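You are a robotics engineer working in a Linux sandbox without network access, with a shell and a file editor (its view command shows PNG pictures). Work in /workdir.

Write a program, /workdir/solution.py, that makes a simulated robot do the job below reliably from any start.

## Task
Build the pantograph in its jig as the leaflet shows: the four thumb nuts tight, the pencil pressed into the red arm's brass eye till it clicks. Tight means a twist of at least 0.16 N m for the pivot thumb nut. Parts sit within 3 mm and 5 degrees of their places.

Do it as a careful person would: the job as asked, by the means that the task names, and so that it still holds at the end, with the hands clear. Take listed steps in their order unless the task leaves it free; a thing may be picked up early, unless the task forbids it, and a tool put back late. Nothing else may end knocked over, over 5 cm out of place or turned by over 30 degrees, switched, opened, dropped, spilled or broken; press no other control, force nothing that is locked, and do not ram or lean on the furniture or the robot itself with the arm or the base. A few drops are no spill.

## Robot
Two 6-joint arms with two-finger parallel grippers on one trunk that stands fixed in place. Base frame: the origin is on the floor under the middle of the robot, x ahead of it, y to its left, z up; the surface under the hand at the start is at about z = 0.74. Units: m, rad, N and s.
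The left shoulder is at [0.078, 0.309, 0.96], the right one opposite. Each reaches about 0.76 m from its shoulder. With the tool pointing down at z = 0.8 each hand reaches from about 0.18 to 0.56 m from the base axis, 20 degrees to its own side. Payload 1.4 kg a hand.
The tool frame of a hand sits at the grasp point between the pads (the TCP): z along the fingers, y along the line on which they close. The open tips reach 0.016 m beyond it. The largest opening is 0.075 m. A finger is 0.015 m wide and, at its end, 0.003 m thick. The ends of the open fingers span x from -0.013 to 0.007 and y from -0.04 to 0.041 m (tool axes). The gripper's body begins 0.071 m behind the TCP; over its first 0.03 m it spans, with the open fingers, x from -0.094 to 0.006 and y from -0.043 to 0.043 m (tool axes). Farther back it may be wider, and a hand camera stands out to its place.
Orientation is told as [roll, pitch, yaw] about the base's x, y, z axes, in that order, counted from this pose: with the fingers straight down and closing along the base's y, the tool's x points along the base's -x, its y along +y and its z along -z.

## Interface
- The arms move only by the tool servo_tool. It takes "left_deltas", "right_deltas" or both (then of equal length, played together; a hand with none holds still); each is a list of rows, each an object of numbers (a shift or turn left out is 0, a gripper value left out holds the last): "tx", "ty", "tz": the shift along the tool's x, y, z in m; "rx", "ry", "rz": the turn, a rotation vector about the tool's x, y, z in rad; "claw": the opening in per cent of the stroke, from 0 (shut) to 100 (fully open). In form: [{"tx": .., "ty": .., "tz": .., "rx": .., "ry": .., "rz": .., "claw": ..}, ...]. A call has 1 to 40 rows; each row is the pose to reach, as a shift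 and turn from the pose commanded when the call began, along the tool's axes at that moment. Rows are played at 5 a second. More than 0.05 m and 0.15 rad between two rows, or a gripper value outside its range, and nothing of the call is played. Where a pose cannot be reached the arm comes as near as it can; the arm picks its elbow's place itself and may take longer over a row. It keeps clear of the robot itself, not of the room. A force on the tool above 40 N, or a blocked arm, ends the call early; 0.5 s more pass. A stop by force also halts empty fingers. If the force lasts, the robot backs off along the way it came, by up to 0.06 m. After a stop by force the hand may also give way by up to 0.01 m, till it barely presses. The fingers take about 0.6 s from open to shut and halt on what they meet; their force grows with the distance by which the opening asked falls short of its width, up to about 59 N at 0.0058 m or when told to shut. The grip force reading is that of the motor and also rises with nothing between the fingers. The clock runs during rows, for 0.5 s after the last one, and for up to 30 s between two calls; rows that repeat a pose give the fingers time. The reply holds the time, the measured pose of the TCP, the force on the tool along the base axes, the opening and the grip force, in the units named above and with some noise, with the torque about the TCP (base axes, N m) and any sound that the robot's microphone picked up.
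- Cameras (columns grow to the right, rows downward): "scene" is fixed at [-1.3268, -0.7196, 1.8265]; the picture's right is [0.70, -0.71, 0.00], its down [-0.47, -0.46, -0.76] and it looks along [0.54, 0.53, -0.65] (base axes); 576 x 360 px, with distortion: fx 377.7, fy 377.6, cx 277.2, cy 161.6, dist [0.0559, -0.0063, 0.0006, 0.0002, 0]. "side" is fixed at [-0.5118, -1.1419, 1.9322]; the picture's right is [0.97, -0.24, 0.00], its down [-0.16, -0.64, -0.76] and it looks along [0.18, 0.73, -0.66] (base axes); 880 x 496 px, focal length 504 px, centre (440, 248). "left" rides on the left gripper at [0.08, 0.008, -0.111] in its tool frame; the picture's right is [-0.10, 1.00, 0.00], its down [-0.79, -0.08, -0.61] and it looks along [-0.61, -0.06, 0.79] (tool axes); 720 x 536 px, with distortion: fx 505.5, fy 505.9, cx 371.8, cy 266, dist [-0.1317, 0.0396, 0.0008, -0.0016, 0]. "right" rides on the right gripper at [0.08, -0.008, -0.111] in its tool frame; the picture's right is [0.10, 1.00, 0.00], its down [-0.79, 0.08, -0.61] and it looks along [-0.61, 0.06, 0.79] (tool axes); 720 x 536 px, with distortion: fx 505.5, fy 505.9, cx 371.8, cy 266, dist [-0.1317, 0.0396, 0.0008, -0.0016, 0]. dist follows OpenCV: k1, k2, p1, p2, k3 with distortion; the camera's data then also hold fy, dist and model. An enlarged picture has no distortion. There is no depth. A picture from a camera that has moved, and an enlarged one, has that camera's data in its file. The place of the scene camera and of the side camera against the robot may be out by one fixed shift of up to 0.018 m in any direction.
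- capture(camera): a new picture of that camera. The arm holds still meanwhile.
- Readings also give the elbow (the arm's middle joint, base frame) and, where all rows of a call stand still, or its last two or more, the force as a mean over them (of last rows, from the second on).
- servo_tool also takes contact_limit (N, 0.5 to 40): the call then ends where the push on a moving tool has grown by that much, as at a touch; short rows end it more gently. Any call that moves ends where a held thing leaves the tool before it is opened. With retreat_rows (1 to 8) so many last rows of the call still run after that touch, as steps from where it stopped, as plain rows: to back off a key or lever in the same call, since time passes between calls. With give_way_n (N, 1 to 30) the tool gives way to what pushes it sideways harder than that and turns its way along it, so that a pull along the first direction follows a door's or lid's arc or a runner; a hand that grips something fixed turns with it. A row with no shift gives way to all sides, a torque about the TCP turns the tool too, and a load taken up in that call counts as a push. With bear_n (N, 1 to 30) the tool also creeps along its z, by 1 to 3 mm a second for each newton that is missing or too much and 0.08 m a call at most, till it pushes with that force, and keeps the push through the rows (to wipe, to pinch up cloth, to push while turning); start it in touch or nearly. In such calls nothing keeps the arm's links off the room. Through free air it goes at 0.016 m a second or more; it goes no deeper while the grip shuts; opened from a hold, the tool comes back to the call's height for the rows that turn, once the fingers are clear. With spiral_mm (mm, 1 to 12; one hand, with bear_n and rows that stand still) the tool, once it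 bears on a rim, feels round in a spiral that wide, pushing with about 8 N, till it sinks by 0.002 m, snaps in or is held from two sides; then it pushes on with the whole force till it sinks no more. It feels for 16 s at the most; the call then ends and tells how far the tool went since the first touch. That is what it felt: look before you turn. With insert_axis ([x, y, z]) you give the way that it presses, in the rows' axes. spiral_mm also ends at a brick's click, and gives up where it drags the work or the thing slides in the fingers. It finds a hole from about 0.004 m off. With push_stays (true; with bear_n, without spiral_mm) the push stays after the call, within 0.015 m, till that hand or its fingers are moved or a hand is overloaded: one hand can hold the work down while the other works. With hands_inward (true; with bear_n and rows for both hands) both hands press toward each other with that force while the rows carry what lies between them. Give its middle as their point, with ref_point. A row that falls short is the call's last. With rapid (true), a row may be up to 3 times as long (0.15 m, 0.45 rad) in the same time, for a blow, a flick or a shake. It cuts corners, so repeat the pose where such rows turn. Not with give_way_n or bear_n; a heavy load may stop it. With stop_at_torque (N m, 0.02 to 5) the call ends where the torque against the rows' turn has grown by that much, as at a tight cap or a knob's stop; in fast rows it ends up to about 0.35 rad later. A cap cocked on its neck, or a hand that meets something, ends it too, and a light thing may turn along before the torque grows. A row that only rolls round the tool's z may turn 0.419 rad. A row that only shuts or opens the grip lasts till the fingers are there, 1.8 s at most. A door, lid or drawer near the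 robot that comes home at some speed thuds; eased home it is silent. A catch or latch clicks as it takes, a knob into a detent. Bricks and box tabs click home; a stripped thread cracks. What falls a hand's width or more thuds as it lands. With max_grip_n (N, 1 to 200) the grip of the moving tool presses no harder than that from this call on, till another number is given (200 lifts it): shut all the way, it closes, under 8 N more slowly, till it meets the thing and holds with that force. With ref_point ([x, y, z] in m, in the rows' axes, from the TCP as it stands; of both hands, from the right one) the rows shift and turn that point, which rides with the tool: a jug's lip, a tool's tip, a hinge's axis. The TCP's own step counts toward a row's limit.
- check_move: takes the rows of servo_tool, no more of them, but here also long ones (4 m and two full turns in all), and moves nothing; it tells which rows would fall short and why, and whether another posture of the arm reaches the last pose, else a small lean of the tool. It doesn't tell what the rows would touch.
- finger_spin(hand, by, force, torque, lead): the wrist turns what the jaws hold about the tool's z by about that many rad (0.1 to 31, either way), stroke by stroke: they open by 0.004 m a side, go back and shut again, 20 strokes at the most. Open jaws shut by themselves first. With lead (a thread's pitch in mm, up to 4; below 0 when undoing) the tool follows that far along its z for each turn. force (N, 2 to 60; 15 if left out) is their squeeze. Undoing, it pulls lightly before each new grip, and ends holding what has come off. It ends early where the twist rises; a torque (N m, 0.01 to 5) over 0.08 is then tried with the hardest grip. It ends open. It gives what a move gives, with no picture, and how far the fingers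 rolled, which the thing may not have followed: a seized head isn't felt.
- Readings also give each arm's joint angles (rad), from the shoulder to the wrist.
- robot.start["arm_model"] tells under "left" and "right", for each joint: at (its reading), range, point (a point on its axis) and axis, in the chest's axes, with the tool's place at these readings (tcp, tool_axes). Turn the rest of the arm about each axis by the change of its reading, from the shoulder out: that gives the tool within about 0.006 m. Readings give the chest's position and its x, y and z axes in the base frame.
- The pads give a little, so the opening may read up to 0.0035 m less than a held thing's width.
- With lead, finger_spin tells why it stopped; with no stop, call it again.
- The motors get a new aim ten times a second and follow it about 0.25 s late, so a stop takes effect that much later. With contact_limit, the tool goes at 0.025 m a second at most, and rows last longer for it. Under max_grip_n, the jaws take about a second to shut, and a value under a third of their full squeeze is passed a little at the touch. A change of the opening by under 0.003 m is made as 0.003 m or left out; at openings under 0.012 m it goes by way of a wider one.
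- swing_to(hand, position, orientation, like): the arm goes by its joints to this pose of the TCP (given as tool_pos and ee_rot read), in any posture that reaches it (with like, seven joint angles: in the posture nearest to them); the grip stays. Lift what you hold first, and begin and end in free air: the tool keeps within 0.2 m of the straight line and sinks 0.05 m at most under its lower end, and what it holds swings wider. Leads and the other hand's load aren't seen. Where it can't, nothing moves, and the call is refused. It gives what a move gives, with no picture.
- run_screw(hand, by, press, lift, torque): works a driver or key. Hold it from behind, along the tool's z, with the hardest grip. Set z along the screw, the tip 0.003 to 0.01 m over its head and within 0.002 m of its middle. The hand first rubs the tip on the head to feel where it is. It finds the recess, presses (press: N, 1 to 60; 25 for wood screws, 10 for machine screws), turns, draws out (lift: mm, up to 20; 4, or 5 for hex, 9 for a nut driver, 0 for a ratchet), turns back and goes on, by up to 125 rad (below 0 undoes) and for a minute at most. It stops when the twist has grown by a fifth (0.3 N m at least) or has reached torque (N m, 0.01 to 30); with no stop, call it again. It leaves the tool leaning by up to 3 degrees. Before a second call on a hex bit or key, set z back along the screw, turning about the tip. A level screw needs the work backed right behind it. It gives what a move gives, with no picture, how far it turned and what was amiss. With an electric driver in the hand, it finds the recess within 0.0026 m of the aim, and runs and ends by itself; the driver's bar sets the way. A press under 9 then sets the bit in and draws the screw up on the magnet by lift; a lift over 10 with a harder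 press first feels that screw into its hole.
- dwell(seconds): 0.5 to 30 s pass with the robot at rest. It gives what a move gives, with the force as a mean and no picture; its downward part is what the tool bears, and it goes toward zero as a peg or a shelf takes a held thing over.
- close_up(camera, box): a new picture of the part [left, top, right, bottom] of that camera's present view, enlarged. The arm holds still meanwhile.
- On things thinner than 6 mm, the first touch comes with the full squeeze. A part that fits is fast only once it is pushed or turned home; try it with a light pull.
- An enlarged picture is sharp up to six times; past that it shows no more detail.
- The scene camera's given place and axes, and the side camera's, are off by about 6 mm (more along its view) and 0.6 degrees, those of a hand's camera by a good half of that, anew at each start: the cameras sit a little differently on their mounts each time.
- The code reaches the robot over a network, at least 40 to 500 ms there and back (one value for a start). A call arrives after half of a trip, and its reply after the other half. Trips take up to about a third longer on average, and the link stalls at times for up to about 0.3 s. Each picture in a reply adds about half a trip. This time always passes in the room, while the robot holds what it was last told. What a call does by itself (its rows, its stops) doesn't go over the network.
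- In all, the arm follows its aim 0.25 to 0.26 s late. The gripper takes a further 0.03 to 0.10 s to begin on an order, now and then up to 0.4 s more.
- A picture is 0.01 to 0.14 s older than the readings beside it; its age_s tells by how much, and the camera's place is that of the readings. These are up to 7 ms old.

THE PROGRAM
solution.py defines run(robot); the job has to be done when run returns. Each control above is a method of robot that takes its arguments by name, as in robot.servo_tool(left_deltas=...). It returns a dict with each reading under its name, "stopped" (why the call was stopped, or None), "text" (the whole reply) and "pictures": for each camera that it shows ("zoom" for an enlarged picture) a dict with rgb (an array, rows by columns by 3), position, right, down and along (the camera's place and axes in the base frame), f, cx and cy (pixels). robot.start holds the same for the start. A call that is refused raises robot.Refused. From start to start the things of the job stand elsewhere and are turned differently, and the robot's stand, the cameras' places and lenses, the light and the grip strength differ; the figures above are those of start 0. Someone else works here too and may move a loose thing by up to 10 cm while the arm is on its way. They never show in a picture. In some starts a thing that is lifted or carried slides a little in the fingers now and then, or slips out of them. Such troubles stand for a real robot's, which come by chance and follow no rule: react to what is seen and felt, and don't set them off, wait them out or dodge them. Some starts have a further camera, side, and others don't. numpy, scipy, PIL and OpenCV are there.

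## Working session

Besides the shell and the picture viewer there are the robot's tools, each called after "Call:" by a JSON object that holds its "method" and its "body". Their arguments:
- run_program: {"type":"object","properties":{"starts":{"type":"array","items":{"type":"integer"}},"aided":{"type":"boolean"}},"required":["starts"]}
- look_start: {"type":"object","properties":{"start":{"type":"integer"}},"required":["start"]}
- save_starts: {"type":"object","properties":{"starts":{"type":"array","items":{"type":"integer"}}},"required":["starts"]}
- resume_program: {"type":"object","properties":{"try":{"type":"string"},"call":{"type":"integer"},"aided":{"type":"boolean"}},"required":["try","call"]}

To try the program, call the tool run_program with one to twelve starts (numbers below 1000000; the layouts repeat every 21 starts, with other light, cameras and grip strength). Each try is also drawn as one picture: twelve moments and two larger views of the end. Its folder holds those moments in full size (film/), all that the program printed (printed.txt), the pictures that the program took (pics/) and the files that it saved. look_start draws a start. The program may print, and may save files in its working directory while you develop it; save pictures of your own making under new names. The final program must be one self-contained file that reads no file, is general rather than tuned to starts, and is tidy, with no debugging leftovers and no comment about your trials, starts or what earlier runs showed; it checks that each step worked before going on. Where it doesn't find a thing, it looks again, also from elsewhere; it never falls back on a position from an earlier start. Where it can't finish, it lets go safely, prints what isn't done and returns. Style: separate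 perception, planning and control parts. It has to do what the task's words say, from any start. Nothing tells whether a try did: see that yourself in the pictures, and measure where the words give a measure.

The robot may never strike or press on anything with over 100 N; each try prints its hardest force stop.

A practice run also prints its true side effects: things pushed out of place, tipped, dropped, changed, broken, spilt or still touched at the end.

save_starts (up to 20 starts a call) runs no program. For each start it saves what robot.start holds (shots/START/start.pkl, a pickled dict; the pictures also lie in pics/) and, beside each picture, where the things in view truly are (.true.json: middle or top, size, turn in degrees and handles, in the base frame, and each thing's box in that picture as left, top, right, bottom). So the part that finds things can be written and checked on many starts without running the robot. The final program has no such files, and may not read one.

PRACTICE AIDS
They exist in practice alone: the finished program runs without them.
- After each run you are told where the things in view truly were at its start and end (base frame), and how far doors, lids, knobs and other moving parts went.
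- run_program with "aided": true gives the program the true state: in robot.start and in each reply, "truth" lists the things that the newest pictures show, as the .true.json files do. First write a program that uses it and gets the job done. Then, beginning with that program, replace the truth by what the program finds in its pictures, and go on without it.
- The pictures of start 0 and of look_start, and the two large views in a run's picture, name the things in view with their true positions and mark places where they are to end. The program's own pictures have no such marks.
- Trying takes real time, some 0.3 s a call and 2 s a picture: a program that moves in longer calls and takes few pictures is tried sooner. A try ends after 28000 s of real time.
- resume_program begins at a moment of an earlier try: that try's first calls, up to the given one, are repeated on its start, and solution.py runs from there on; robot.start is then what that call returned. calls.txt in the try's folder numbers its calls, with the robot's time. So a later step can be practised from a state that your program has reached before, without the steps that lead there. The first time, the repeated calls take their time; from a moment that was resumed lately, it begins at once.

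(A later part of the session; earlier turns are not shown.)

```bash
cd /workdir; cat src/70_arm.py; cat dev/h.py
```

```text
# ----------------------------------------------------------------------------
# Control: one arm. Its joints are springs with friction, so each is aimed past its goal.
# ----------------------------------------------------------------------------

STIFFNESS = np.array([80, 75, 80, 10, 10, 10.0])
LAG = np.array([6.5, 8, 9, 12, 12.5, 12]) / 1000
LAG_BY_LOAD = np.array([0, 1.7, 1.2, 4, 4, 0]) / 1000
SAG_BY_LOAD = np.array([0, -0.3, -0.5, 2, 0, 0]) / 1000
SCATTER = np.array([1.8, 3.5, 5, 3, 2.2, 2.2]) / 1000
STRAIGHTEST = 0.49
SHOULDER_JOINT = np.eye(6)[1]
HOME = np.array([-0.6, 0.0, 1.55, 1.35, np.pi / 2, 0])
SUBSETS = np.array(list(itertools.product((False, True), repeat=6)))


class Trouble(Exception):
    """A step did not go as planned."""


class Stop(Trouble):
    """The robot ended a move early."""


def servo_row(step, opening):
    row = dict(zip(("tx", "ty", "tz", "rx", "ry", "rz"), map(float, to_twist(step))))
    return row if opening is None else dict(row, claw=float(np.clip(100 * opening / STROKE, 0, 100)))


def fewest_joints(J, miss):
    """A step of the joints against a miss. Each joint that moves adds its scatter, so few are used."""
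    options = []
    for subset in SUBSETS[1:]:
        step, used = np.zeros(6), J[:, subset]
        step[subset] = np.linalg.solve(used.T @ used + np.eye(subset.sum()) / 0.05 ** 2, used.T @ miss)
        options.append((norm(miss - J @ step) ** 2 + norm(used * SCATTER[subset]) ** 2 + 0.01 * subset.sum(), step))
    return min(options, key=lambda option: option[0])[1]


class Arm:
    def __init__(self, robot, name):
        start = robot.start
        self.robot, self.name = robot, name
        first, second = start["arm_model"][name]["point"][:2]
        self.chain = Chain(-1 if name == "left" else 1, np.add(start["chest position"], [*first[:2], second[2]]))
        self.q, self.slack, self.clicked = np.delete(start[name + "_joint angles"], 2), np.zeros(6), False
        self.read(start)
        self.aim = self.q.copy()
        mount = inv(self.chain.tool(self.q)) @ reported_pose(start["pictures"][name])
        self.calibration = Calibration(self.chain, mount)
        self.held = self.hold = self.grasp = self.last_picture = None
        self.home, self.parked, self.in_step, self.troubles = HOME, False, True, []

    @property
    def pose(self):
        return self.calibration.tool(self.q, self.slack)

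    @property
    def load(self):
        """The pose of the held thing."""
        return self.pose @ self.hold

    @property
    def empty(self):
        return self.opening < 0.002

    def spans(self, width):
        """Whether the shut fingers have something of this width between them."""
        return abs(self.opening + 0.001 - width) < 0.003

    def read(self, reply, route=()):
        """Takes in a reply's readings. route is the way that the joints were meant to come."""
        q = np.delete(reply[self.name + "_joint angles"], 2)
        T = self.chain.tool(q)
        R = Rotation.from_euler("xyz", reply[self.name + "_ee_rot"]).as_matrix() @ DOWN
        miss = np.r_[reply[self.name + "_tool_pos"] - T[:3, 3], rotvec(R @ T[:3, :3].T)]
        weight = np.r_[5, 5, 5, 1, 1, 1]
        J = self.chain.jacobian(q) * weight[:, None]
        self.arrive(q + np.linalg.solve(J.T @ J + np.eye(6), J.T @ (miss * weight)), route)
        self.opening = reply[self.name + "_opening"]
        self.push = reply[self.name + "_contact_force"][2]
        self.clicked |= any(word in str(reply.get("heard")) for word in ("click", "snap"))

    def arrive(self, q, route=()):
        slack = np.clip(self.slack - (q - self.q) / PLAY, -1, 1)
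        for point in route:
            slack = np.where(abs(q - point) > 0.012, np.sign(point - q), slack)
        self.q, self.slack = q, slack

    def picture(self, box=None):
        if box is None:
            data = self.robot.capture(camera=self.name)["pictures"][self.name]
        else:
            data = self.robot.close_up(camera=self.name, box=[int(side) for side in box])["pictures"]["zoom"]
        self.arrive(self.chain.joints(reported_pose(data) @ inv(self.calibration.mount)))
        self.last_picture = data
        return data

    def play(self, aims, opening=None, route=(), **options):
        """Plays joint aims as rows, with further rows where a step is too long. There is one opening, or one for each aim."""
        steps, last, pace = [], self.aim, 2 if options.get("rapid") else 1
        for aim, width in zip(np.clip(aims, *HARD_RANGE.T), np.broadcast_to(opening, len(aims))):
            speeds = [self.chain.jacobian(q) @ (aim - last) for q in (last, (last + aim) / 2, aim)]
            count = int(max(max(norm(v[:3]) / 0.046, norm(v[3:]) / 0.14) for v in speeds) / pace) + 1
            steps += [(q, width) for q in np.linspace(last, aim, count + 1)[1:]]
            last = aim
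        while steps:
            batch, steps, origin = steps[:40], steps[40:], inv(self.chain.tool(self.aim))
            rows = [servo_row(origin @ self.chain.tool(aim), width) for aim, width in batch]
            reply = self.robot.servo_tool(**{self.name + "_deltas": rows}, **options)
            self.aim = batch[-1][0]
            self.read(reply, route)
            if reply["stopped"] or "out of reach" in reply["text"]:
                self.synchronise()
                raise Stop(f"the {self.name} arm was stopped: {reply['stopped'] or 'out of reach'}")

    def synchronise(self):
        """Rows count from the commanded pose, which stops and shortfalls change: this sets it outright."""
        self.aim = np.clip(self.q + self.lead(self.q, 0), *HARD_RANGE.T)
        T = self.chain.tool(self.aim)
        orientation = Rotation.from_matrix(T[:3, :3] @ DOWN).as_euler("xyz")
        self.in_step = False
        with contextlib.suppress(self.robot.Refused):
            self.read(self.robot.swing_to(hand=self.name, position=T[:3, 3].tolist(), orientation=orientation.tolist(),
                                          like=np.insert(self.aim, 2, 0).tolist()))
            self.in_step = True

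    def lead(self, q, direction):
        """How far past its goal each joint has to be aimed; direction runs from -1 to 1."""
        load = self.chain.weight(q)
        return SAG_BY_LOAD * load + direction * (LAG + LAG_BY_LOAD * abs(load))

    def run(self, route, opening=None, forces=None, point=(0, 0, 0), fingers_first=False, **options):
        """Takes the joints along a route. forces, one for each step, are to act at a point of the tool.

        Where the fingers open first, the arm stops pushing before they do.
        """
        trail, aims, pause = self.q, [], []
        for k, q in enumerate(route):
            trail = q - np.clip(q - trail, -0.004, 0.004)
            direction = (q - trail) / 0.004
            aims.append(q + self.lead(q, direction) + self.calibration.x[Calibration.SLACK] * direction)
            if forces is not None:
                aims[-1] = aims[-1] + self.chain.jacobian(q, point)[:3].T @ forces[k] / STIFFNESS
        aims += aims[-1:]
        if fingers_first:
            pause = [self.q + self.lead(self.q, 0)] * (2 if opening > self.opening else 0)
            aims = (pause[:1] or [self.aim]) + aims
        self.play(pause + aims, [None] * len(pause) + [opening] * len(aims), route[:-1], **options)

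    def lowering(self, drop, point):
        """A route on which the shoulder alone lowers a point of the tool."""
        turn = -drop / self.chain.jacobian(self.q, point)[2, 1]
        return [self.q + SHOULDER_JOINT * turn * k for k in ((0.3, 0.65, 1, 1) if drop else (0,))]

    def work(self, stages, point, drop=0.0):
        """Lowers the held thing by drop, then takes it through stages.

        A stage is the thing's pose (None to stay), the force at its point by then, and a number of rows.
        """
        point = apply(self.hold, point)
        route = self.lowering(drop, point)
        forces = [0 * Z] * len(route)
        start = self.calibration.tool(route[-1], self.slack) @ self.hold
        for T, force, count in stages:
            shares = np.linspace(0, 1, count + 1)[1:]
            route += [route[-1] if T is None else self.motors(between(start, T, k) @ inv(self.hold)) for k in shares]
            forces += [forces[-1] + (force - forces[-1]) * k for k in shares]
            start = start if T is None else T
        self.run(route, forces=forces, point=point)

    def reachable(self, T):
        """T, drawn in toward the shoulder where the arm would come too near to being straight."""
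        inward = unit((self.chain.shoulder - T[:3, 3]) * (1, 1, 0))
        nearer = (shifted(T, inward * distance) for distance in np.arange(0, 0.1, 0.001))
        return next((other for other in nearer if self.calibration.motors(other)[2] > STRAIGHTEST), T)

    def motors(self, T):
        return self.calibration.motors(self.reachable(T))

    def line(self, T, step=0.02):
        """The joints' route for a straight move of the tool."""
        start, miss = self.pose, self.miss(T)
        count = int(max(norm(miss[:3]), 0.3 * norm(miss[3:])) / step) + 1
        return [self.motors(between(start, T, k)) for k in np.linspace(0, 1, count + 1)[1:]]

    def move(self, T, step=0.02, **options):
        self.run(self.line(T, step), **options)

    def rise(self, height, step=0.012, start=None, **options):
        self.move(shifted(self.pose if start is None else start, Z * height), step, **options)

    def miss(self, T, point=(0, 0, 0)):
        """The shift of a point of the tool and the turn that are left to reach T, in the base's axes."""
        now = self.pose
        return np.r_[apply(T, point) - apply(now, point), rotvec(T[:3, :3] @ now[:3, :3].T)]

    def settle(self, T, within, point=(0, 0, 0), landing=False, tries=8):
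        """Nudges the joints till the tool is within the given shifts and turns of T.

        When landing, it is enough that the shoulder alone can bring it there.
        """
        T = self.reachable(T)
        for attempt in range(tries + 1):
            miss, J = self.miss(T, point), self.chain.jacobian(self.q, point)
            if landing:
                arc = J[:, 1] / J[2, 1]
                miss, J = miss - arc * miss[2], J - np.outer(arc, J[2])
            miss, J = miss / within, J / within[:, None]
            if norm(miss) < 1 + 0.1 * attempt or attempt == tries:
                return norm(miss)
            step = fewest_joints(J, miss)
            direction = np.sign(step) * (abs(step) > 0.0005)
            step += self.calibration.x[Calibration.SLACK] * (self.slack + direction) * abs(direction)
            aim = self.q + step + self.lead(self.q, direction)
            self.play([aim + direction * np.clip((self.aim + 0.7 * step - aim) * direction, 0, 0.015)])

    def poise(self, T, point, within, height=0.005):
        """Brings the held thing, or else the tool, over T so that the shoulder alone can lower it there. Tells how far."""
        tool, point = (T @ inv(self.hold), apply(self.hold, point)) if self.held else (T, point)
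        q = self.motors(tool)
        self.move(self.calibration.tool(q + SHOULDER_JOINT * height / self.chain.jacobian(q, point)[2, 1], 0), 0.008)
        self.settle(tool, within, point, landing=True)
        return -self.miss(tool, point)[2]

    def grip(self, opening, force=200):
        self.run([], opening, fingers_first=True, max_grip_n=force)
import sys; sys.path.insert(0,'/workdir/dev')
sys.dont_write_bytecode=True
import panto
from panto import *
import traceback
exec(open('/workdir/dev/dbg.py').read())
class Spy:
    def __init__(s,robot,n=0):
        s.r=robot; s.n=n; s.npic=0; s.start=robot.start; s.Refused=robot.Refused; s.log=[]; s.clock=0; s.truth=robot.start.get('truth')
    def __getattr__(s,name):
        if name.startswith('__'): raise AttributeError(name)
        f=getattr(s.r,name)
        def call(**kw):
            r=f(**kw); s.n+=1; s.npic+=name in('capture','close_up')
            s.clock=r.get('clock',s.clock); s.truth=r.get('truth',s.truth)
            s.log.append((s.n,name,kw,{k:v for k,v in r.items() if k!='pictures'}))
            return r
        return call
def checkpoint(w,label):
    spy=w.arms[0].robot
    for a in w.arms: a.robot=None
    pickle.dump((spy.n,w),open(f'ck_{label}.pkl','wb'))
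    for a in w.arms: a.robot=spy
    print(f'[ck {label} call {spy.n} t={spy.clock:.0f}]')
def restore(robot,path):
    n,w=pickle.load(open(path,'rb'))
    spy=Spy(robot,n)
    for a in w.arms: a.robot=spy; a.__dict__.setdefault('clicked',False); a.__dict__.setdefault('in_step',True)
    return spy,w
def savelog(spy): pickle.dump(spy.log,open('log.pkl','wb'))
def mm(v): return np.round(np.array(v)*1000,1)
def describe(T):
    return f'{mm(T[:3,3])} yaw {np.degrees(heading(T[:3,0])):.0f} tilt {np.degrees(np.arccos(np.clip(T[2,2],-1,1))):.1f}'
def tooldesc(T):
    return f'{mm(T[:3,3])} lean {np.degrees(np.arccos(np.clip(-T[2,2],-1,1))):.0f} yaw {np.degrees(heading(T[:3,1]))-90:.0f}'
def seat_pose(S,name): return S.jig@pose(SEAT[name]-Z*JIG_THICKNESS)
def near_truth(spy,kind,p):
    ts=[t for t in (spy.truth or []) if kind in t['name']]
    return min(ts,key=lambda t:norm(np.array(t['centre'])-p)) if ts else None
def tr(spy,kind,p):
    t=near_truth(spy,kind,p)
    return t and (t['centre'],t['yaw'],t['tilt'],t['foot_top_z'])
def extra(r):
    return ' | '.join(l for l in r['text'].split('\n') if not any(l.startswith(k) for k in('left_','right_','chest','clock','right joints','left joints','stops so far')))
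def choose(w,kind,goal):
    ms=[(plan_move(w.scene,w.arms,t,goal),t) for t in w.scene.loose(kind)]
    ms=[x for x in ms if x[0]]
    return min(ms,key=lambda x:x[0].cost)
def say(step,t,m):
    print(step.name,m.arm.name,'final' if m.final else 'RELAY',round(m.cost,1),m.grasp.width,tooldesc(t.pose@m.grasp.tool),'->',tooldesc(m.goal@m.grasp.tool))
def heldpic(arm):
    tp=tool_picture(arm,arm.last_picture); return draw(tp,[(shown(tp,arm.held.shape,arm.hold),(0,0,255))])
def seenpic(w,arm,t):
    p=w.scene.view(arm,arm.last_picture); return draw(p,[(shown(p,t.shape,t.pose),(0,0,255))])
def small(ims,n,name,k=0.5): montage([cv2.resize(i,None,fx=k,fy=k,interpolation=cv2.INTER_AREA) for i in ims],n,name)
def get(w,step,ims):
    for k in range(3):
        try: return get1(w,step,ims)
        except Trouble as e:
            print('TROUBLE',e)
            for a in w.arms:
                if not a.parked: a.move(shifted(a.pose,Z*0.04))
def get1(w,step,ims):
    goal=w.scene.jig@step.place
    while True:
        m,t=choose(w,step.kind,goal); w.inspect(m.arm,t,t.pose@m.grasp.tool)
        m,t=choose(w,step.kind,goal); say(step,t,m); arm=m.arm
        ex=w.examine
        def spyex(arm,t):
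            try: ex(arm,t)
            finally: ims.append(seenpic(w,arm,t)); print(' seen',describe(t.pose))
        w.examine=spyex
        try: w.pick(t,m)
        finally: del w.examine
        fit=w.carry(arm,m.goal,0.04); ims.append(heldpic(arm))
        print(' held',arm.opening,round(fit.support,2),fit.count,mm(to_twist(arm.hold@m.grasp.tool)))
        if m.final: return m,t
        w.lay_down(arm,m.goal); w.let_go(arm)
def trace(w,spy):
    """Prints what the skills do."""
    import functools
    def wrapm(cls,name,after):
        f=getattr(cls,name)
        if hasattr(f,'orig'): f=f.orig
        def g(self,*a,**k):
            r=f(self,*a,**k); after(self,r,*a); return r
        g.orig=f; setattr(cls,name,g)
    def pre(): return f'[{spy.n} {spy.clock:.0f}s]'
    wrapm(Worker,'check_hold',lambda s,fit,arm:print(pre(),'  hold',round(fit.support,2),fit.count,mm(to_twist(arm.hold@arm.grasp.tool)),arm.opening))
    def worked(arm,r,stages,point,*a):
        T=arm.load; print(pre(),'  work',mm(apply(inv(w.scene.jig),apply(T,point))),'tilt',round(np.degrees(np.arccos(np.clip(T[2,2],-1,1))),1),spy.log[-1][3][arm.name+'_contact_force'],extra(spy.log[-1][3]))
    wrapm(Arm,'work',worked)
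    def ran(arm,r,*a):
        kw=spy.log[-1][2]; rep=spy.log[-1][3]
        if kw.get('max_grip_n')==TURNING_GRIP: print(pre(),'  stroke',arm.twist,arm.opening,rep[arm.name+'_contact_force'],extra(rep))
        elif extra(rep): print(pre(),'  note',extra(rep))
    wrapm(Arm,'run',ran)
def short(T): return f'{np.round(T[:3,3]*1000).astype(int)} L{np.degrees(np.arccos(np.clip(-T[2,2],-1,1))):.0f} y{np.degrees(wrap(heading(T[:3,1])-np.pi/2)):.0f}'
def watch(job,spy,pics=True):
    """Logs what the job does, saves checkpoints and overlay pictures."""
    def pre(): return f'[{spy.n} {spy.clock:.0f}s]'
    def wrapm(cls,name,before=None,after=None):
        f=getattr(cls,name); f=getattr(f,'orig',f)
        def g(self,*a,**k):
            if before: before(self,*a)
            r=f(self,*a,**k)
            if after: after(self,r,*a)
            return r
        g.orig=f; setattr(cls,name,g)
    def wrapf(name,after):
        f=getattr(panto,name); f=getattr(f,'orig',f)
        def g(*a,**k):
            r=f(*a,**k); after(r,*a); return r
        g.orig=f; setattr(panto,name,g)
    os.makedirs('o',exist_ok=True)
    def save(tag,im): cv2.imwrite(f'o/{spy.n:04d}_{tag}.jpg',im)
    def ck(self,step):
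        sb=self.setbacks; self.setbacks=None
        checkpoint(self,f'{spy.n}'); self.setbacks=sb
        print(pre(),'STEP',step.name,flush=True); savelog(spy)
    wrapm(Job,'perform',ck)
    wrapm(Job,'regroup',lambda s,step:print(pre(),'REGROUP',[(a.name,a.held and a.held.kind,a.opening) for a in s.arms if not a.parked]))
    wrapm(Worker,'prepare',None,lambda s,r:print(pre(),'prepared',describe(s.scene.jig),[(t.kind[:8],round(t.score,2),*np.round(t.middle[:2]*100).astype(int).tolist()) for t in s.scene.things]))
    wrapm(Worker,'survey',lambda s,*a:print(pre(),'survey'))
    wrapm(Worker,'seek',lambda s,k,p,e:print(pre(),'seek',mm(p)))
    wrapm(Worker,'inspect',None,lambda s,r,arm,t,*a:None if t in r else print(pre(),' inspect: not seen',t.kind,mm(t.middle),t in s.scene.things))
    wrapm(Worker,'pick',lambda s,t,m:print(pre(),' pick',t.kind,round(t.score,2),m.arm.name,'final' if m.final else 'RELAY',round(m.cost,1),m.grasp.width,'rough'*m.grasp.rough,short(t.pose@m.grasp.tool),'->',m.goal is not None and short(m.goal@m.grasp.tool),'lying'*int(t.pose[2,2]<0.9)))
    wrapm(Worker,'press',lambda s,p,*a:print(pre(),' press',mm(apply(inv(s.scene.jig),p))))
    wrapm(Worker,'drag',lambda s,t,p:print(pre(),' drag',t.kind,round(t.score,2),p.press.arm.name,short(p.tools[0]),'->',short(p.tools[-1]),'lying'*int(t.pose[2,2]<0.9)))
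    wrapm(Worker,'lean_on',None,lambda s,r,p,*a:print(pre(),'  leaning',p.arm.name,mm(apply(inv(s.scene.jig),apply(p.arm.pose,p.tip))),spy.log[-1][3][p.arm.name+'_contact_force']))
    wrapm(Scene,'locate_hand',None,lambda s,r,arm,pic:None if r else print(pre(),'  nofix'))
    def measured(s,fit,pic,mat,t):
        if fit is None: print(pre(),'  measure hidden'); save('meas',draw(pic,[(shown(pic,t.shape,t.pose),(0,0,255))])); return
        print(pre(),'  measure',t.kind,round(fit.support,2),fit.count,mm(fit.pose[:3,3]-t.pose[:3,3]),describe(fit.pose))
        save('meas',draw(pic,[(shown(pic,t.shape,fit.pose),(0,0,255))]))
    wrapm(Scene,'measure',None,measured)
    def seated(s,fit,pic,t,T):
        print(pre(),'  seated',t.kind,round(fit.support,2),fit.count,mm(apply(fit.pose,t.shape.middle)-apply(T,t.shape.middle)))
        save('seat',draw(pic,[(shown(pic,t.shape,fit.pose),(0,0,255))]))
    wrapm(Scene,'measure_seated',None,seated)
    def occupied(s,peg,arm,pics,probe):
        print(pre(),'  occupant',peg and describe(inv(s.jig)@peg.pose))
        if peg: save('occ',draw(pics[-1],[(shown(pics[-1],peg.shape,peg.pose),(0,0,255))]))
    wrapm(Scene,'occupant',None,occupied)
    def held(fit,arm,data):
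        d=to_twist(fit.pose@arm.grasp.tool)
        print(pre(),'  hold',round(fit.support,2),fit.count,mm(d[:3]),np.round(np.degrees(d[3:]),1),arm.opening)
        tp=tool_picture(arm,data); save('hold',draw(tp,[(shown(tp,arm.held.shape,fit.pose),(0,0,255))]))
    wrapf('locate_held',held)
    def worked(arm,r,stages,point,*a):
        T=arm.load; print(pre(),'  work',mm(apply(inv(job.scene.jig),apply(T,point))),'tilt',round(np.degrees(np.arccos(np.clip(T[2,2],-1,1))),1),spy.log[-1][3][arm.name+'_contact_force'],extra(spy.log[-1][3]))
    wrapm(Arm,'work',None,worked)
    strokes=[]
    def ran(arm,r,*a):
        rep=spy.log[-1][3]
        if extra(rep): print(pre(),'  note',extra(rep)[:200])
    wrapm(Arm,'run',None,ran)
    wrapf('plan_strokes',lambda p,*a:(strokes.clear(),print(pre(),' strokes',p and (p.arm.name,np.round(np.degrees(p[2:]))))))
    tw=getattr(Fitter.twist,'orig',Fitter.twist)
    def twist(arm,stroke,pad):
        n=len(spy.log); r=tw(arm,stroke,pad); rep=spy.log[n][3]
        strokes.append(f"{rep[arm.name+'_ft_torque'][2]:.2f}"+(f'!{np.linalg.norm(stroke-arm.q,axis=1).argmin()}/{len(stroke)}' if r else ''))
        if r and extra(rep).count('|'): print(pre(),'  note',extra(rep)[:250])
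        return r
    twist.orig=tw; Fitter.twist=staticmethod(twist)
    tg=getattr(Fitter.tighten,'orig',Fitter.tighten)
    def tighten(s,*a):
        try: return tg(s,*a)
        finally: print(pre(),'  twists',' '.join(strokes))
    tighten.orig=tg; Fitter.tighten=tighten
def dump_cases(job,spy):
    """Saves the state at each perception call, to be run again offline."""
    import zlib
    os.makedirs('cases',exist_ok=True)
    def put(tag,pic,**kw):
        saved=[(a.robot,a.last_picture) for a in job.arms]; sb=job.setbacks; job.setbacks=None
        for a in job.arms: a.robot=a.last_picture=None
        d=dict(kw,job=job,n=spy.n,npic=spy.npic,tag=tag,pose=pic and pic.pose,hidden=pic and pic.hidden)
        open(f'cases/{spy.n:04d}_{tag}.z','wb').write(zlib.compress(pickle.dumps(d),1))
        for a,(r,l) in zip(job.arms,saved): a.robot,a.last_picture=r,l
        job.setbacks=sb
    def hook(cls,name,f):
        g=getattr(cls,name)
        def h(*a,**k): f(*a,**k); return g(*a,**k)
        h.orig=getattr(g,'orig',g); setattr(cls,name,h)
    hook(Scene,'search',lambda s,arm,pic,kinds,*a,**k:put('search',pic,arm=arm,kinds=tuple(kinds),caller=sys._getframe(2).f_code.co_name))
    hook(Scene,'measure',lambda s,pic,mat,t:put('measure',pic,thing=t,T=t.pose))
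    hook(Scene,'measure_seated',lambda s,pic,t,T,*a,**k:put('seated',pic,thing=t,T=T))
    hook(panto,'locate_held',lambda arm,data:put('held',None,arm=arm))
def case(run,n,tag=''):
    import zlib,types
    f=n if isinstance(n,str) else glob.glob(f'/workdir/runs/{run}/cases/{n:04d}_{tag}*.z')[0]
    c=types.SimpleNamespace(**pickle.loads(zlib.decompress(open(f,'rb').read())))
    c.run=run; c.data=load_pic(pic_files(run)[c.npic-1]); c.scene=c.job.scene
    if c.pose is not None: c.pic=Picture(c.data,c.pose); c.pic.hidden=c.hidden
    return c
def pic_files(run): return sorted((f for f in glob.glob(f'/workdir/runs/{run}/pics/*.png') if not os.path.basename(f).startswith('000_')),key=lambda f:int(os.path.basename(f).split('_')[0]))
def load_pic(f):
    d=json.load(open(f[:-4]+'.json')); d['rgb']=cv2.imread(f)[...,::-1].copy(); return d
def play(robot,path=None,until=None,most=None):
    if most: panto.MOST_FAILURES=most
    if path:
        spy,job=restore(robot,path); job.setbacks=(Trouble,robot.Refused)
    else:
        spy=Spy(robot); job=Job(spy)
    watch(job,spy); dump_cases(job,spy)
    if until:
        ns=Job.next_step
        Job.next_step=lambda s:None if until in s.done else ns(s)
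    try:
        job.build(); job.withdraw()
    except Exception:
        traceback.print_exc(file=sys.stdout)
    savelog(spy)
    out=sys.stdout
    print(' '*6000+'RESULT',f'{spy.clock:.0f}s',dict(job.failures),'undone',[s.name for g in LEAFLET for s in g if s.name not in job.done])
```

```bash
cd /workdir; cat src/80_worker.py src/85_skills.py
```

```text
# ----------------------------------------------------------------------------
# Control: looking around, going about, and taking things
# ----------------------------------------------------------------------------

STOCK = {"pivot post": 3, "tracer post": 1, "anchor block": 1, "anchor arm": 1, "link arm": 2, "pencil arm": 1,
         "thumb nut": 4, "pencil in stand": 1, "post holder": 1}
LOOKOUTS = {"right": ((-0.07, -0.32), (0.08, -0.38), (0.27, -0.34), (0.29, -0.1), (-0.03, -0.1)),
            "left": ((0.29, 0.03), (0.1, 0.34), (-0.03, 0.05))}
SMALL_KINDS = tuple(kind for kind in STOCK if kind not in BARS)
GRASP_WITHIN = np.array([0.0015, 0.0015, 0.0015, 0.03, 0.03, 0.03])


def kinds_like(kind):
    """The kinds that are looked for together with one."""
    return BARS if kind in BARS else SMALL_KINDS + ("pencil",) * (kind == "pencil")


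def zoom_box(picture, point, scale):
    """The part of a whole picture that shows a point's surroundings at a given number of pixels per metre."""
    size = np.array([picture.width, picture.height])
    half = size / 2 * np.clip(picture.scale(point) / scale, 0.2, 1)
    centre = np.clip(picture.project(point), half, size - half)
    return np.r_[centre - half, centre + half]


class Worker:
    def __init__(self, robot):
        self.arms = [Arm(robot, "right"), Arm(robot, "left")]
        self.scene, self.origins = Scene(), {}
        self.random = np.random.default_rng(0)

    def look(self, arm):
        picture = self.scene.view(arm, arm.picture())
        self.scene.locate_hand(arm, picture)
        return picture

    def look_closely(self, arm, picture, point, scale):
        if scale < 1.3 * picture.scale(point):
            return picture
        return self.scene.view(arm, arm.picture(zoom_box(picture, point, scale)))

    def clear_way(self, arm):
        for other in self.arms:
            if other is not arm and not other.parked:
                self.park(other)

    def travel(self, arm, goal, opening=None):
        """Takes a hand to the goal's joint angles, with the other one out of the way."""
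        self.clear_way(arm)
        self.fly(arm, goal, opening)

    def fly(self, arm, goal, opening=None):
        if arm.parked or not arm.in_step:
            arm.synchronise()
        arm.parked = False
        route = [goal] if self.scene.jig is None or arm.calibration.last_fix is None else transit(
            arm, Terrain(self.scene, arm.held), goal, max(arm.opening, opening or 0))
        arm.run(route, opening)

    def park(self, arm):
        self.fly(arm, arm.home)
        arm.parked = True

    def go_and_look(self, arm, point, distance=0.33, yaws=None, opening=STROKE, steepness=(0, 1)):
        terrain = Terrain(self.scene, arm.held) if arm.calibration.last_fix else None
        goal = view_pose(arm, terrain, point, distance, yaws, steepness)
        if goal is None:
            return None
        self.travel(arm, goal, None if arm.held else opening)
        return self.look(arm)

    def calibrate(self, arm):
        """Finds the jig with an arm's camera, and the fingers in front of it."""
        side = -arm.chain.side
        spots = [(x, y, TABLE) for x in (0.45, 0.36, 0.56) for y in (0.1, 0.33, -0.08, 0.22)]
        if self.scene.jig is not None:
            spots = 4 * [apply(self.scene.jig, (0.08, 0.05 * side, 0))]
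        for spot in spots:
            self.go_and_look(arm, spot + self.random.uniform(-1, 1, 3) * (0.03, 0.03, 0), 0.38)
            if arm.calibration.last_fix:
                break
        else:
            raise Trouble(f"the {arm.name} camera does not find the jig")
        for turn in (0.5, -0.4, 0):
            pictures = []
            for opening, swing in ((STROKE, turn), (0, -turn)):
                spot = apply(self.scene.jig, (0.05, 0.09 * side, 0))
                self.go_and_look(arm, spot, 0.27, [heading(spot - arm.chain.shoulder) + swing], opening)
                pictures.append((arm.last_picture, arm.opening))
            if locate_fingers(arm, pictures):
                return
        raise Trouble(f"the {arm.name} camera does not find the fingers")

    def survey(self, arms, kinds, enough):
        """Looks over the table, then from other sides and with the fingers otherwise, till enough is found."""
        first = not self.scene.things
        for variation, opening in ((not first, STROKE), (1, 0), (1, STROKE)):
            for arm, (x, y) in ((arm, spot) for arm in arms for spot in LOOKOUTS[arm.name]):
                if variation and enough():
                    return
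                dx, dy, turn = self.random.uniform(-1, 1, 3) * (0.05, 0.05, 0.8) * variation
                point = apply(self.scene.jig, (x + dx, y + dy, -JIG_THICKNESS))
                yaws = heading(point - arm.chain.shoulder) + turn + np.linspace(-0.3, 0.3, 3)
                picture = self.go_and_look(arm, point, yaws=yaws, opening=opening) or self.go_and_look(arm, point)
                if picture is not None:
                    self.scene.search(arm, picture, kinds)

    def prepare(self):
        for arm in self.arms:
            raised = shifted(arm.pose, Z * (1.04 - arm.pose[2, 3]))
            arm.run([np.clip(arm.motors(raised), *JOINT_RANGE.T), arm.home])
            arm.parked = True
        for arm in self.arms[::-1]:
            self.calibrate(arm)
        self.survey(self.arms, STOCK, lambda: all(len(self.scene.loose(kind)) >= count for kind, count in STOCK.items()))

    def inspect(self, arm, thing, tool=None):
        """Searches a thing's neighbourhood from close by, from the side on which it is to be taken. Tells what it saw."""
        yaw = heading(thing.middle - arm.chain.shoulder) if tool is None else heading(tool[:3, 1]) - np.pi / 2
        yaws = yaw + (0, 0.6, -0.6)[thing.misses % 3] + np.linspace(-0.3, 0.3, 5)
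        distance = 0.3 if thing.kind in BARS else 0.21
        picture = (self.go_and_look(arm, thing.middle, distance, yaws, steepness=(0.68, 1))
                   or self.go_and_look(arm, thing.middle, distance, steepness=(0.68, 1)))
        score, thing.score, seen = thing.score, 0, []
        if picture is not None:
            picture = self.look_closely(arm, picture, thing.middle, 500 / distance)
            seen = self.scene.search(arm, picture, kinds_like(thing.kind))
        if thing not in seen:
            thing.score = score
            self.scene.doubt(thing)
        return seen

    def seek(self, kinds, point, enough):
        """Searches round a point from several sides, till enough is found."""
        arm = self.nearest_arm(point)
        for turn, distance in ((0, 0.33), (0.6, 0.28), (-0.6, 0.28)):
            if not enough():
                yaws = heading(point - arm.chain.shoulder) + turn + np.linspace(-0.2, 0.2, 3)
                picture = self.go_and_look(arm, point, distance, yaws)
                if picture is not None:
                    self.scene.search(arm, picture, kinds)

    def views_of(self, arm, thing, place, turns):
        """Close pictures of a place from the given sides; a side of None is where the hand stands."""
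        middle = apply(place, thing.shape.middle)
        for turn in turns:
            if turn is None:
                picture = self.look(arm)
            else:
                yaws = heading(middle - arm.chain.shoulder) + turn + np.linspace(-0.2, 0.2, 3)
                picture = self.go_and_look(arm, middle, 0.3 if thing.kind in BARS else 0.2, yaws, steepness=(0.5, 0.75))
            if picture is not None:
                yield picture if thing.kind in BARS else self.look_closely(arm, picture, middle, 4300)

    def nearest_arm(self, point):
        return min(self.arms, key=lambda arm: norm(point - arm.chain.shoulder) + 0.05 * arm.parked)

    def examine(self, arm, thing):
        """Measures a loose thing between the open fingers."""
        picture = self.look(arm)
        if thing.kind not in BARS:
            picture = self.look_closely(arm, picture, thing.middle, 4300)
        fit = self.scene.measure(picture, self.scene.materials(arm, picture), thing)
        if fit and fit.support < 0.5:
            self.scene.doubt(thing)
            raise Trouble(f"the {thing.kind} is not where it was")
        if fit:
            thing.pose = fit.pose

    def take_hold(self, thing, move):
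        arm, grasp = move.arm, move.grasp
        opening, pad = grasp.width + FINGER_ROOM, apply(inv(grasp.tool), grasp.point)
        self.travel(arm, arm.motors(shifted(thing.pose @ grasp.tool, Z * HOVER)), opening)
        arm.move(shifted(thing.pose @ grasp.tool, Z * 0.022), 0.012)
        self.examine(arm, thing)
        target = thing.pose @ grasp.tool
        if norm(arm.reachable(target) - target) > 0.0035:
            raise Trouble(f"the {thing.kind} is out of reach")
        arm.settle(shifted(target, Z * 0.02), GRASP_WITHIN * (1.5, 1.5, 4, 1.5, 1.5, 1.5), pad)
        arm.run(arm.lowering(arm.poise(target, pad, GRASP_WITHIN, 0.006), pad))
        arm.grip(0)
        if arm.empty or not (grasp.rough or arm.spans(grasp.width)):
            width = arm.opening
            arm.grip(max(opening, width + FINGER_ROOM))
            raise Trouble(f"the fingers closed to {width:.4f} m on the {thing.kind}")
        slip = to_twist(inv(arm.pose @ pose(pad)) @ target @ pose(pad)) * (1, 0, 1, 0, 1, 0)
        arm.held, arm.grasp, arm.hold = thing, grasp, pose(pad) @ from_twist(slip) @ pose(-pad) @ inv(grasp.tool)
        if thing.kind not in self.origins or not self.scene.on_board(thing.middle):
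            self.origins[thing.kind.removesuffix(" in stand")] = thing.pose

    def pick(self, thing, move):
        self.take_hold(thing, move)
        tool = thing.pose @ move.grasp.tool
        if thing.kind == "pencil in stand":
            self.scene.things.append(Thing("pencil stand", thing.pose))
            thing.kind = "pencil"
            move.arm.rise(0.06, 0.005, tool)
        else:
            move.arm.rise(HOVER, start=tool)

    def drag(self, thing, plan):
        """Draws a thing nearer with the fingertips on its top. An upright one is only brushed, as it will topple."""
        arm, tip, planned = plan.press.arm, plan.press.tip, thing.middle
        self.travel(arm, arm.motors(shifted(plan.tools[0], Z * 0.025)), 0)
        self.examine(arm, thing)
        tools = [shifted(tool, thing.middle - planned - Z * 0.008) for tool in plan.tools]
        route = arm.lowering(arm.poise(tools[0], tip, GRASP_WITHIN, 0.018), tip)
        force = 0 if thing.pose[2, 2] > 0.9 else 2.5
        arm.run(route + [arm.motors(tool) for tool in tools[:1] + tools], point=tip,
                forces=np.outer([0] * len(route) + [0.5] + [1] * len(tools), -Z * force))
        thing.pose = shifted(thing.pose, apply(tools[-1], tip) - apply(tools[0], tip))
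        arm.rise(HOVER)

    def lean_on(self, plan, force=8):
        """Sets the shut fingertips on the work, and leaves them pressing on it."""
        arm = plan.arm
        self.fly(arm, arm.motors(shifted(plan.tool, Z * HOVER)), 0)
        self.look(arm)
        route = arm.lowering(arm.poise(plan.tool, plan.tip, GRASP_WITHIN, 0.01), plan.tip)
        arm.run(route + route[-1:] * 4, forces=np.outer([0] * len(route) + [0.3, 0.7, 1, 1], -Z * force), point=plan.tip)

    def press(self, point):
        """Presses a point of the work down. Tells which arm did it."""
        plan = plan_press(self.scene, self.arms, point)
        if plan is None:
            raise Trouble("no hand can press the work down")
        self.clear_way(plan.arm)
        self.lean_on(plan)
        plan.arm.rise(HOVER)
        return plan.arm

    def check_hold(self, arm):
        """Measures the hand against the jig, and the held thing against the hand."""
        if arm.empty:
            raise Trouble(f"the {arm.held.kind} slipped out of the fingers")
        picture = self.look(arm)
        if arm.grasp.rough:
            return
        data = arm.last_picture
        if arm.held.kind not in BARS:
            data = arm.picture(zoom_box(picture, apply(arm.held.pose, arm.held.shape.middle), 6000))
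        fit = locate_held(arm, data)
        if fit.support > 0.55:
            arm.hold = fit.pose

    def carry(self, arm, goal):
        """Brings the held thing over a goal, and measures how it is held."""
        self.travel(arm, arm.motors(shifted(goal, Z * 0.04) @ inv(arm.hold)))
        self.check_hold(arm)

    def let_go(self, arm):
        arm.held.pose, arm.held = arm.load, None
        arm.grip(arm.grasp.width + FINGER_ROOM)
        arm.rise(HOVER)

    def lay_down(self, arm, goal):
        arm.work([(shifted(goal, Z * 0.008), 0 * Z, 4), (shifted(goal, -Z * 0.002), 0 * Z, 4)], arm.held.shape.middle)
# ----------------------------------------------------------------------------
# Control: fitting the parts
# ----------------------------------------------------------------------------

ASIDE = np.array([(0, 0), (0, 0), (1.8, 0), (-1.8, 0), (0, 1.5), (0, -1.5), (3.5, 0), (-3.5, 0),
                  (1.8, 1.7), (-1.8, -1.7), (1.8, -1.7), (-1.8, 1.7), (5, 0), (-5, 0)]) / 1000
THREAD_LENGTH = 0.006
THREAD_PITCH = 0.001
MOST_TURNS = 10
TURNING_GRIP = 40
TIGHT = 0.22
HARDEST_PUSH = 31


def aside(arm):
    """Shifts to try round an aim; widest along the camera's line of sight, where it measures worst."""
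    ahead = unit((arm.pose @ arm.calibration.mount)[:3, 2] * (1, 1, 0))
    return ASIDE @ [ahead, np.cross(Z, ahead)]


class Fitter(Worker):
    def plug(self, arm, seat):
        """Dips one corner of a square peg into its socket, pushes it into the socket's corner, and rights it."""
        block, terrain = arm.held.shape.pieces[0], Terrain(self.scene, arm.held)
        inward = np.sign(apply(inv(seat), arm.chain.shoulder)[:2])
        for corner in 2 * ((1, 1), (-1, -1), (1, -1), (-1, 1)):
            low = block.centre + block.half * (*inward * corner, -1)
            toward = unit(seat[:3, :3] @ (*inward * corner, 0))
            depth = self.scene.jig[2, 3] - apply(seat, low)[2]
            tilted = turned(seat, np.cross(Z, toward) * 0.0012 / block.half[0], apply(seat, low))
            over = shifted(tilted, Z * (depth - 0.002) - toward * 0.004)
            if not (can_hold(arm, terrain, seat) and can_hold(arm, terrain, over)):
                continue
            arm.move(shifted(over, Z * 0.016) @ inv(arm.hold))
            self.check_hold(arm)
            drop = arm.poise(over, low, np.array([0.8, 0.8, 1, 30, 30, 10]) / 1000, 0.006)
            arm.work([(None, -Z * 3, 2), (shifted(over, toward * 0.004), toward * 4 - Z * 2.5, 4), (None, toward * 4 - Z * 2.5, 2),
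                      (shifted(seat, Z * (depth - 0.006)), toward * 2 - Z * 3, 7), (seat, -Z * 5, 3)], low, drop + 0.001)
            off = apply(inv(seat) @ arm.load, low) - low
            if off[2] + abs(off[:2]).max() < 0.0035:
                return
            arm.rise(0.022, 0.004)
        raise Trouble(f"the {arm.held.kind} does not go into its socket")

    def thread(self, arm, goal, studs):
        """Lowers the holes of an arm, or of a nut, over their studs."""
        is_nut = arm.held.kind == "thumb nut"
        tips = apply(self.scene.jig, [SEAT[stud] + Z * (SEATED + STUD_TOP) for stud in studs[-2:]])
        over = shifted(goal, Z * (tips[0, 2] - goal[2, 3]))
        holes = apply(inv(over), tips)
        within = np.array([0.5, 0.5, 1, 15, 15, 50 if is_nut else 6]) / 1000
        for shift in aside(arm):
            arm.move(shifted(over, Z * 0.012) @ inv(arm.hold))
            self.check_hold(arm)
            drop = arm.poise(shifted(over, shift), holes.mean(0), within)
            arm.work([(None, -Z * 3, 3)] * is_nut, holes.mean(0), drop + 0.003)
            if not is_nut:
                arm.move(shifted(over, shift - Z * 0.011) @ inv(arm.hold), 0.003)
            if (apply(arm.load, holes) - tips)[:, 2].max() < (-0.004 if is_nut else -0.006):
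                break
            arm.rise(0.022, 0.004)
        else:
            raise Trouble(f"the {arm.held.kind} does not go over its studs")
        if not is_nut:
            arm.work([(goal, 0 * Z, 5), (goal, -Z * 2, 2)], holes.mean(0))

    def tighten(self, nut, place):
        """Turns a nut down its thread, stroke by stroke, till its twist stops three strokes in a row."""
        middle = apply(place, Z * WHEEL)
        plan = plan_strokes(self.scene, self.arms, nut, middle)
        if plan is None:
            raise Trouble("no hand can turn the nut")
        arm, pad = plan.arm, pad_point(plan.lean, WHEEL_DEPTH)
        yaws = np.linspace(plan.first, plan.last, int((plan.first - plan.last) / 0.2) + 2)

        def tools(rise):
            return [pad_tool(middle + Z * rise, plan.lean, yaw, WHEEL_DEPTH) for yaw in yaws]

        def route(rise):
            return [arm.motors(tool) for tool in tools(rise)]

        self.travel(arm, route(HOVER)[-1], NUT_OPENING)
        for part in np.array_split(route(0.025)[::-1], 2):
            arm.run(part)
            self.look(arm)
        height, way_in, stops = nut.pose[2, 3] - place[2, 3], [], 0
        for turns in np.arange(0, MOST_TURNS, (plan.first - plan.last) / (2 * np.pi)):
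            rise = max(height - turns * THREAD_PITCH, 0.0015)
            arm.run(way_in + [route(rise + k)[0] for k in (0.004, 0.002, 0)], NUT_OPENING, fingers_first=True, rapid=True)
            self.straddle(arm, tools(rise)[0], pad)
            stroke = route(rise)
            stops = stops + 1 if self.twist(arm, stroke[1:], pad) else 0
            if arm.opening < NUT_WIDTH / 2:
                self.scene.doubt(nut)
            if not arm.spans(NUT_WIDTH):
                raise Trouble(f"the fingers closed to {arm.opening:.4f} m on the nut")
            if stops == 3:
                arm.grip(NUT_OPENING)
                arm.rise(HOVER)
                return arm
            way_in = route(rise + 0.004)[np.linalg.norm(stroke - arm.q, axis=1).argmin():0:-1]
        raise Trouble("the nut does not come tight")

    @staticmethod
    def straddle(arm, tool, pad):
        """Settles the open fingers beside a nut, and comes anew from above if one of them has caught on it."""
        within = GRASP_WITHIN * (1.7, 1.7, 1.5, 2, 2, 4)
        for _ in range(3):
            if arm.miss(tool, pad)[2] > -0.008 and arm.settle(tool, within, pad, tries=4) < 2.5:
                return
            arm.rise(0.015, 0.005)
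            arm.run(arm.lowering(arm.poise(tool, pad, within, 0.015), pad))
        raise Trouble("the fingers do not get round the nut")

    @staticmethod
    def twist(arm, stroke, pad):
        """Grips and turns, pressing lightly. Tells whether the twist of a tight nut ended the stroke."""
        try:
            arm.run(stroke, 0, [-2 * Z] * len(stroke), pad, fingers_first=True, rapid=True,
                    max_grip_n=TURNING_GRIP, stop_at_torque=TIGHT)
        except Stop as stop:
            if "torque" not in str(stop):
                raise
            return True
        return False

    def enter_eye(self, arm, goal):
        """Puts the pencil's tip through the red arm's eye, and lowers it onto its collar."""
        eye = shifted(goal, Z * COLLAR)
        for shift in aside(arm):
            arm.move(shifted(eye, Z * 0.012) @ inv(arm.hold))
            self.check_hold(arm)
            drop = arm.poise(shifted(eye, 1.5 * shift), 0 * Z, np.array([0.8, 0.8, 1, 20, 20, 80]) / 1000)
            arm.work([(None, -Z, 2)], 0 * Z, drop + 0.006)
            if arm.load[2, 3] < eye[2, 3] - 0.005:
                arm.move(shifted(goal, Z * 0.003) @ inv(arm.hold), 0.004)
                if arm.load[2, 3] < goal[2, 3] + 0.012:
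                    return
            arm.move(shifted(eye, Z * 0.012) @ inv(arm.hold), 0.004)
        raise Trouble("the pencil does not go into the eye")

    def press_home(self, arm, goal):
        """Presses the pencil ever harder till it clicks, and lets go of it. Tells whether it clicked."""
        arm.clicked = False
        for force in range(8, 52, 4):
            arm.work([(goal, -Z * (force - 4), 1), (goal, -Z * force, 3)], 0 * Z)
            if arm.clicked or arm.push > HARDEST_PUSH:
                break
        arm.work([(None, -Z * 2, 1)], 0 * Z)
        self.let_go(arm)
        return arm.clicked
```

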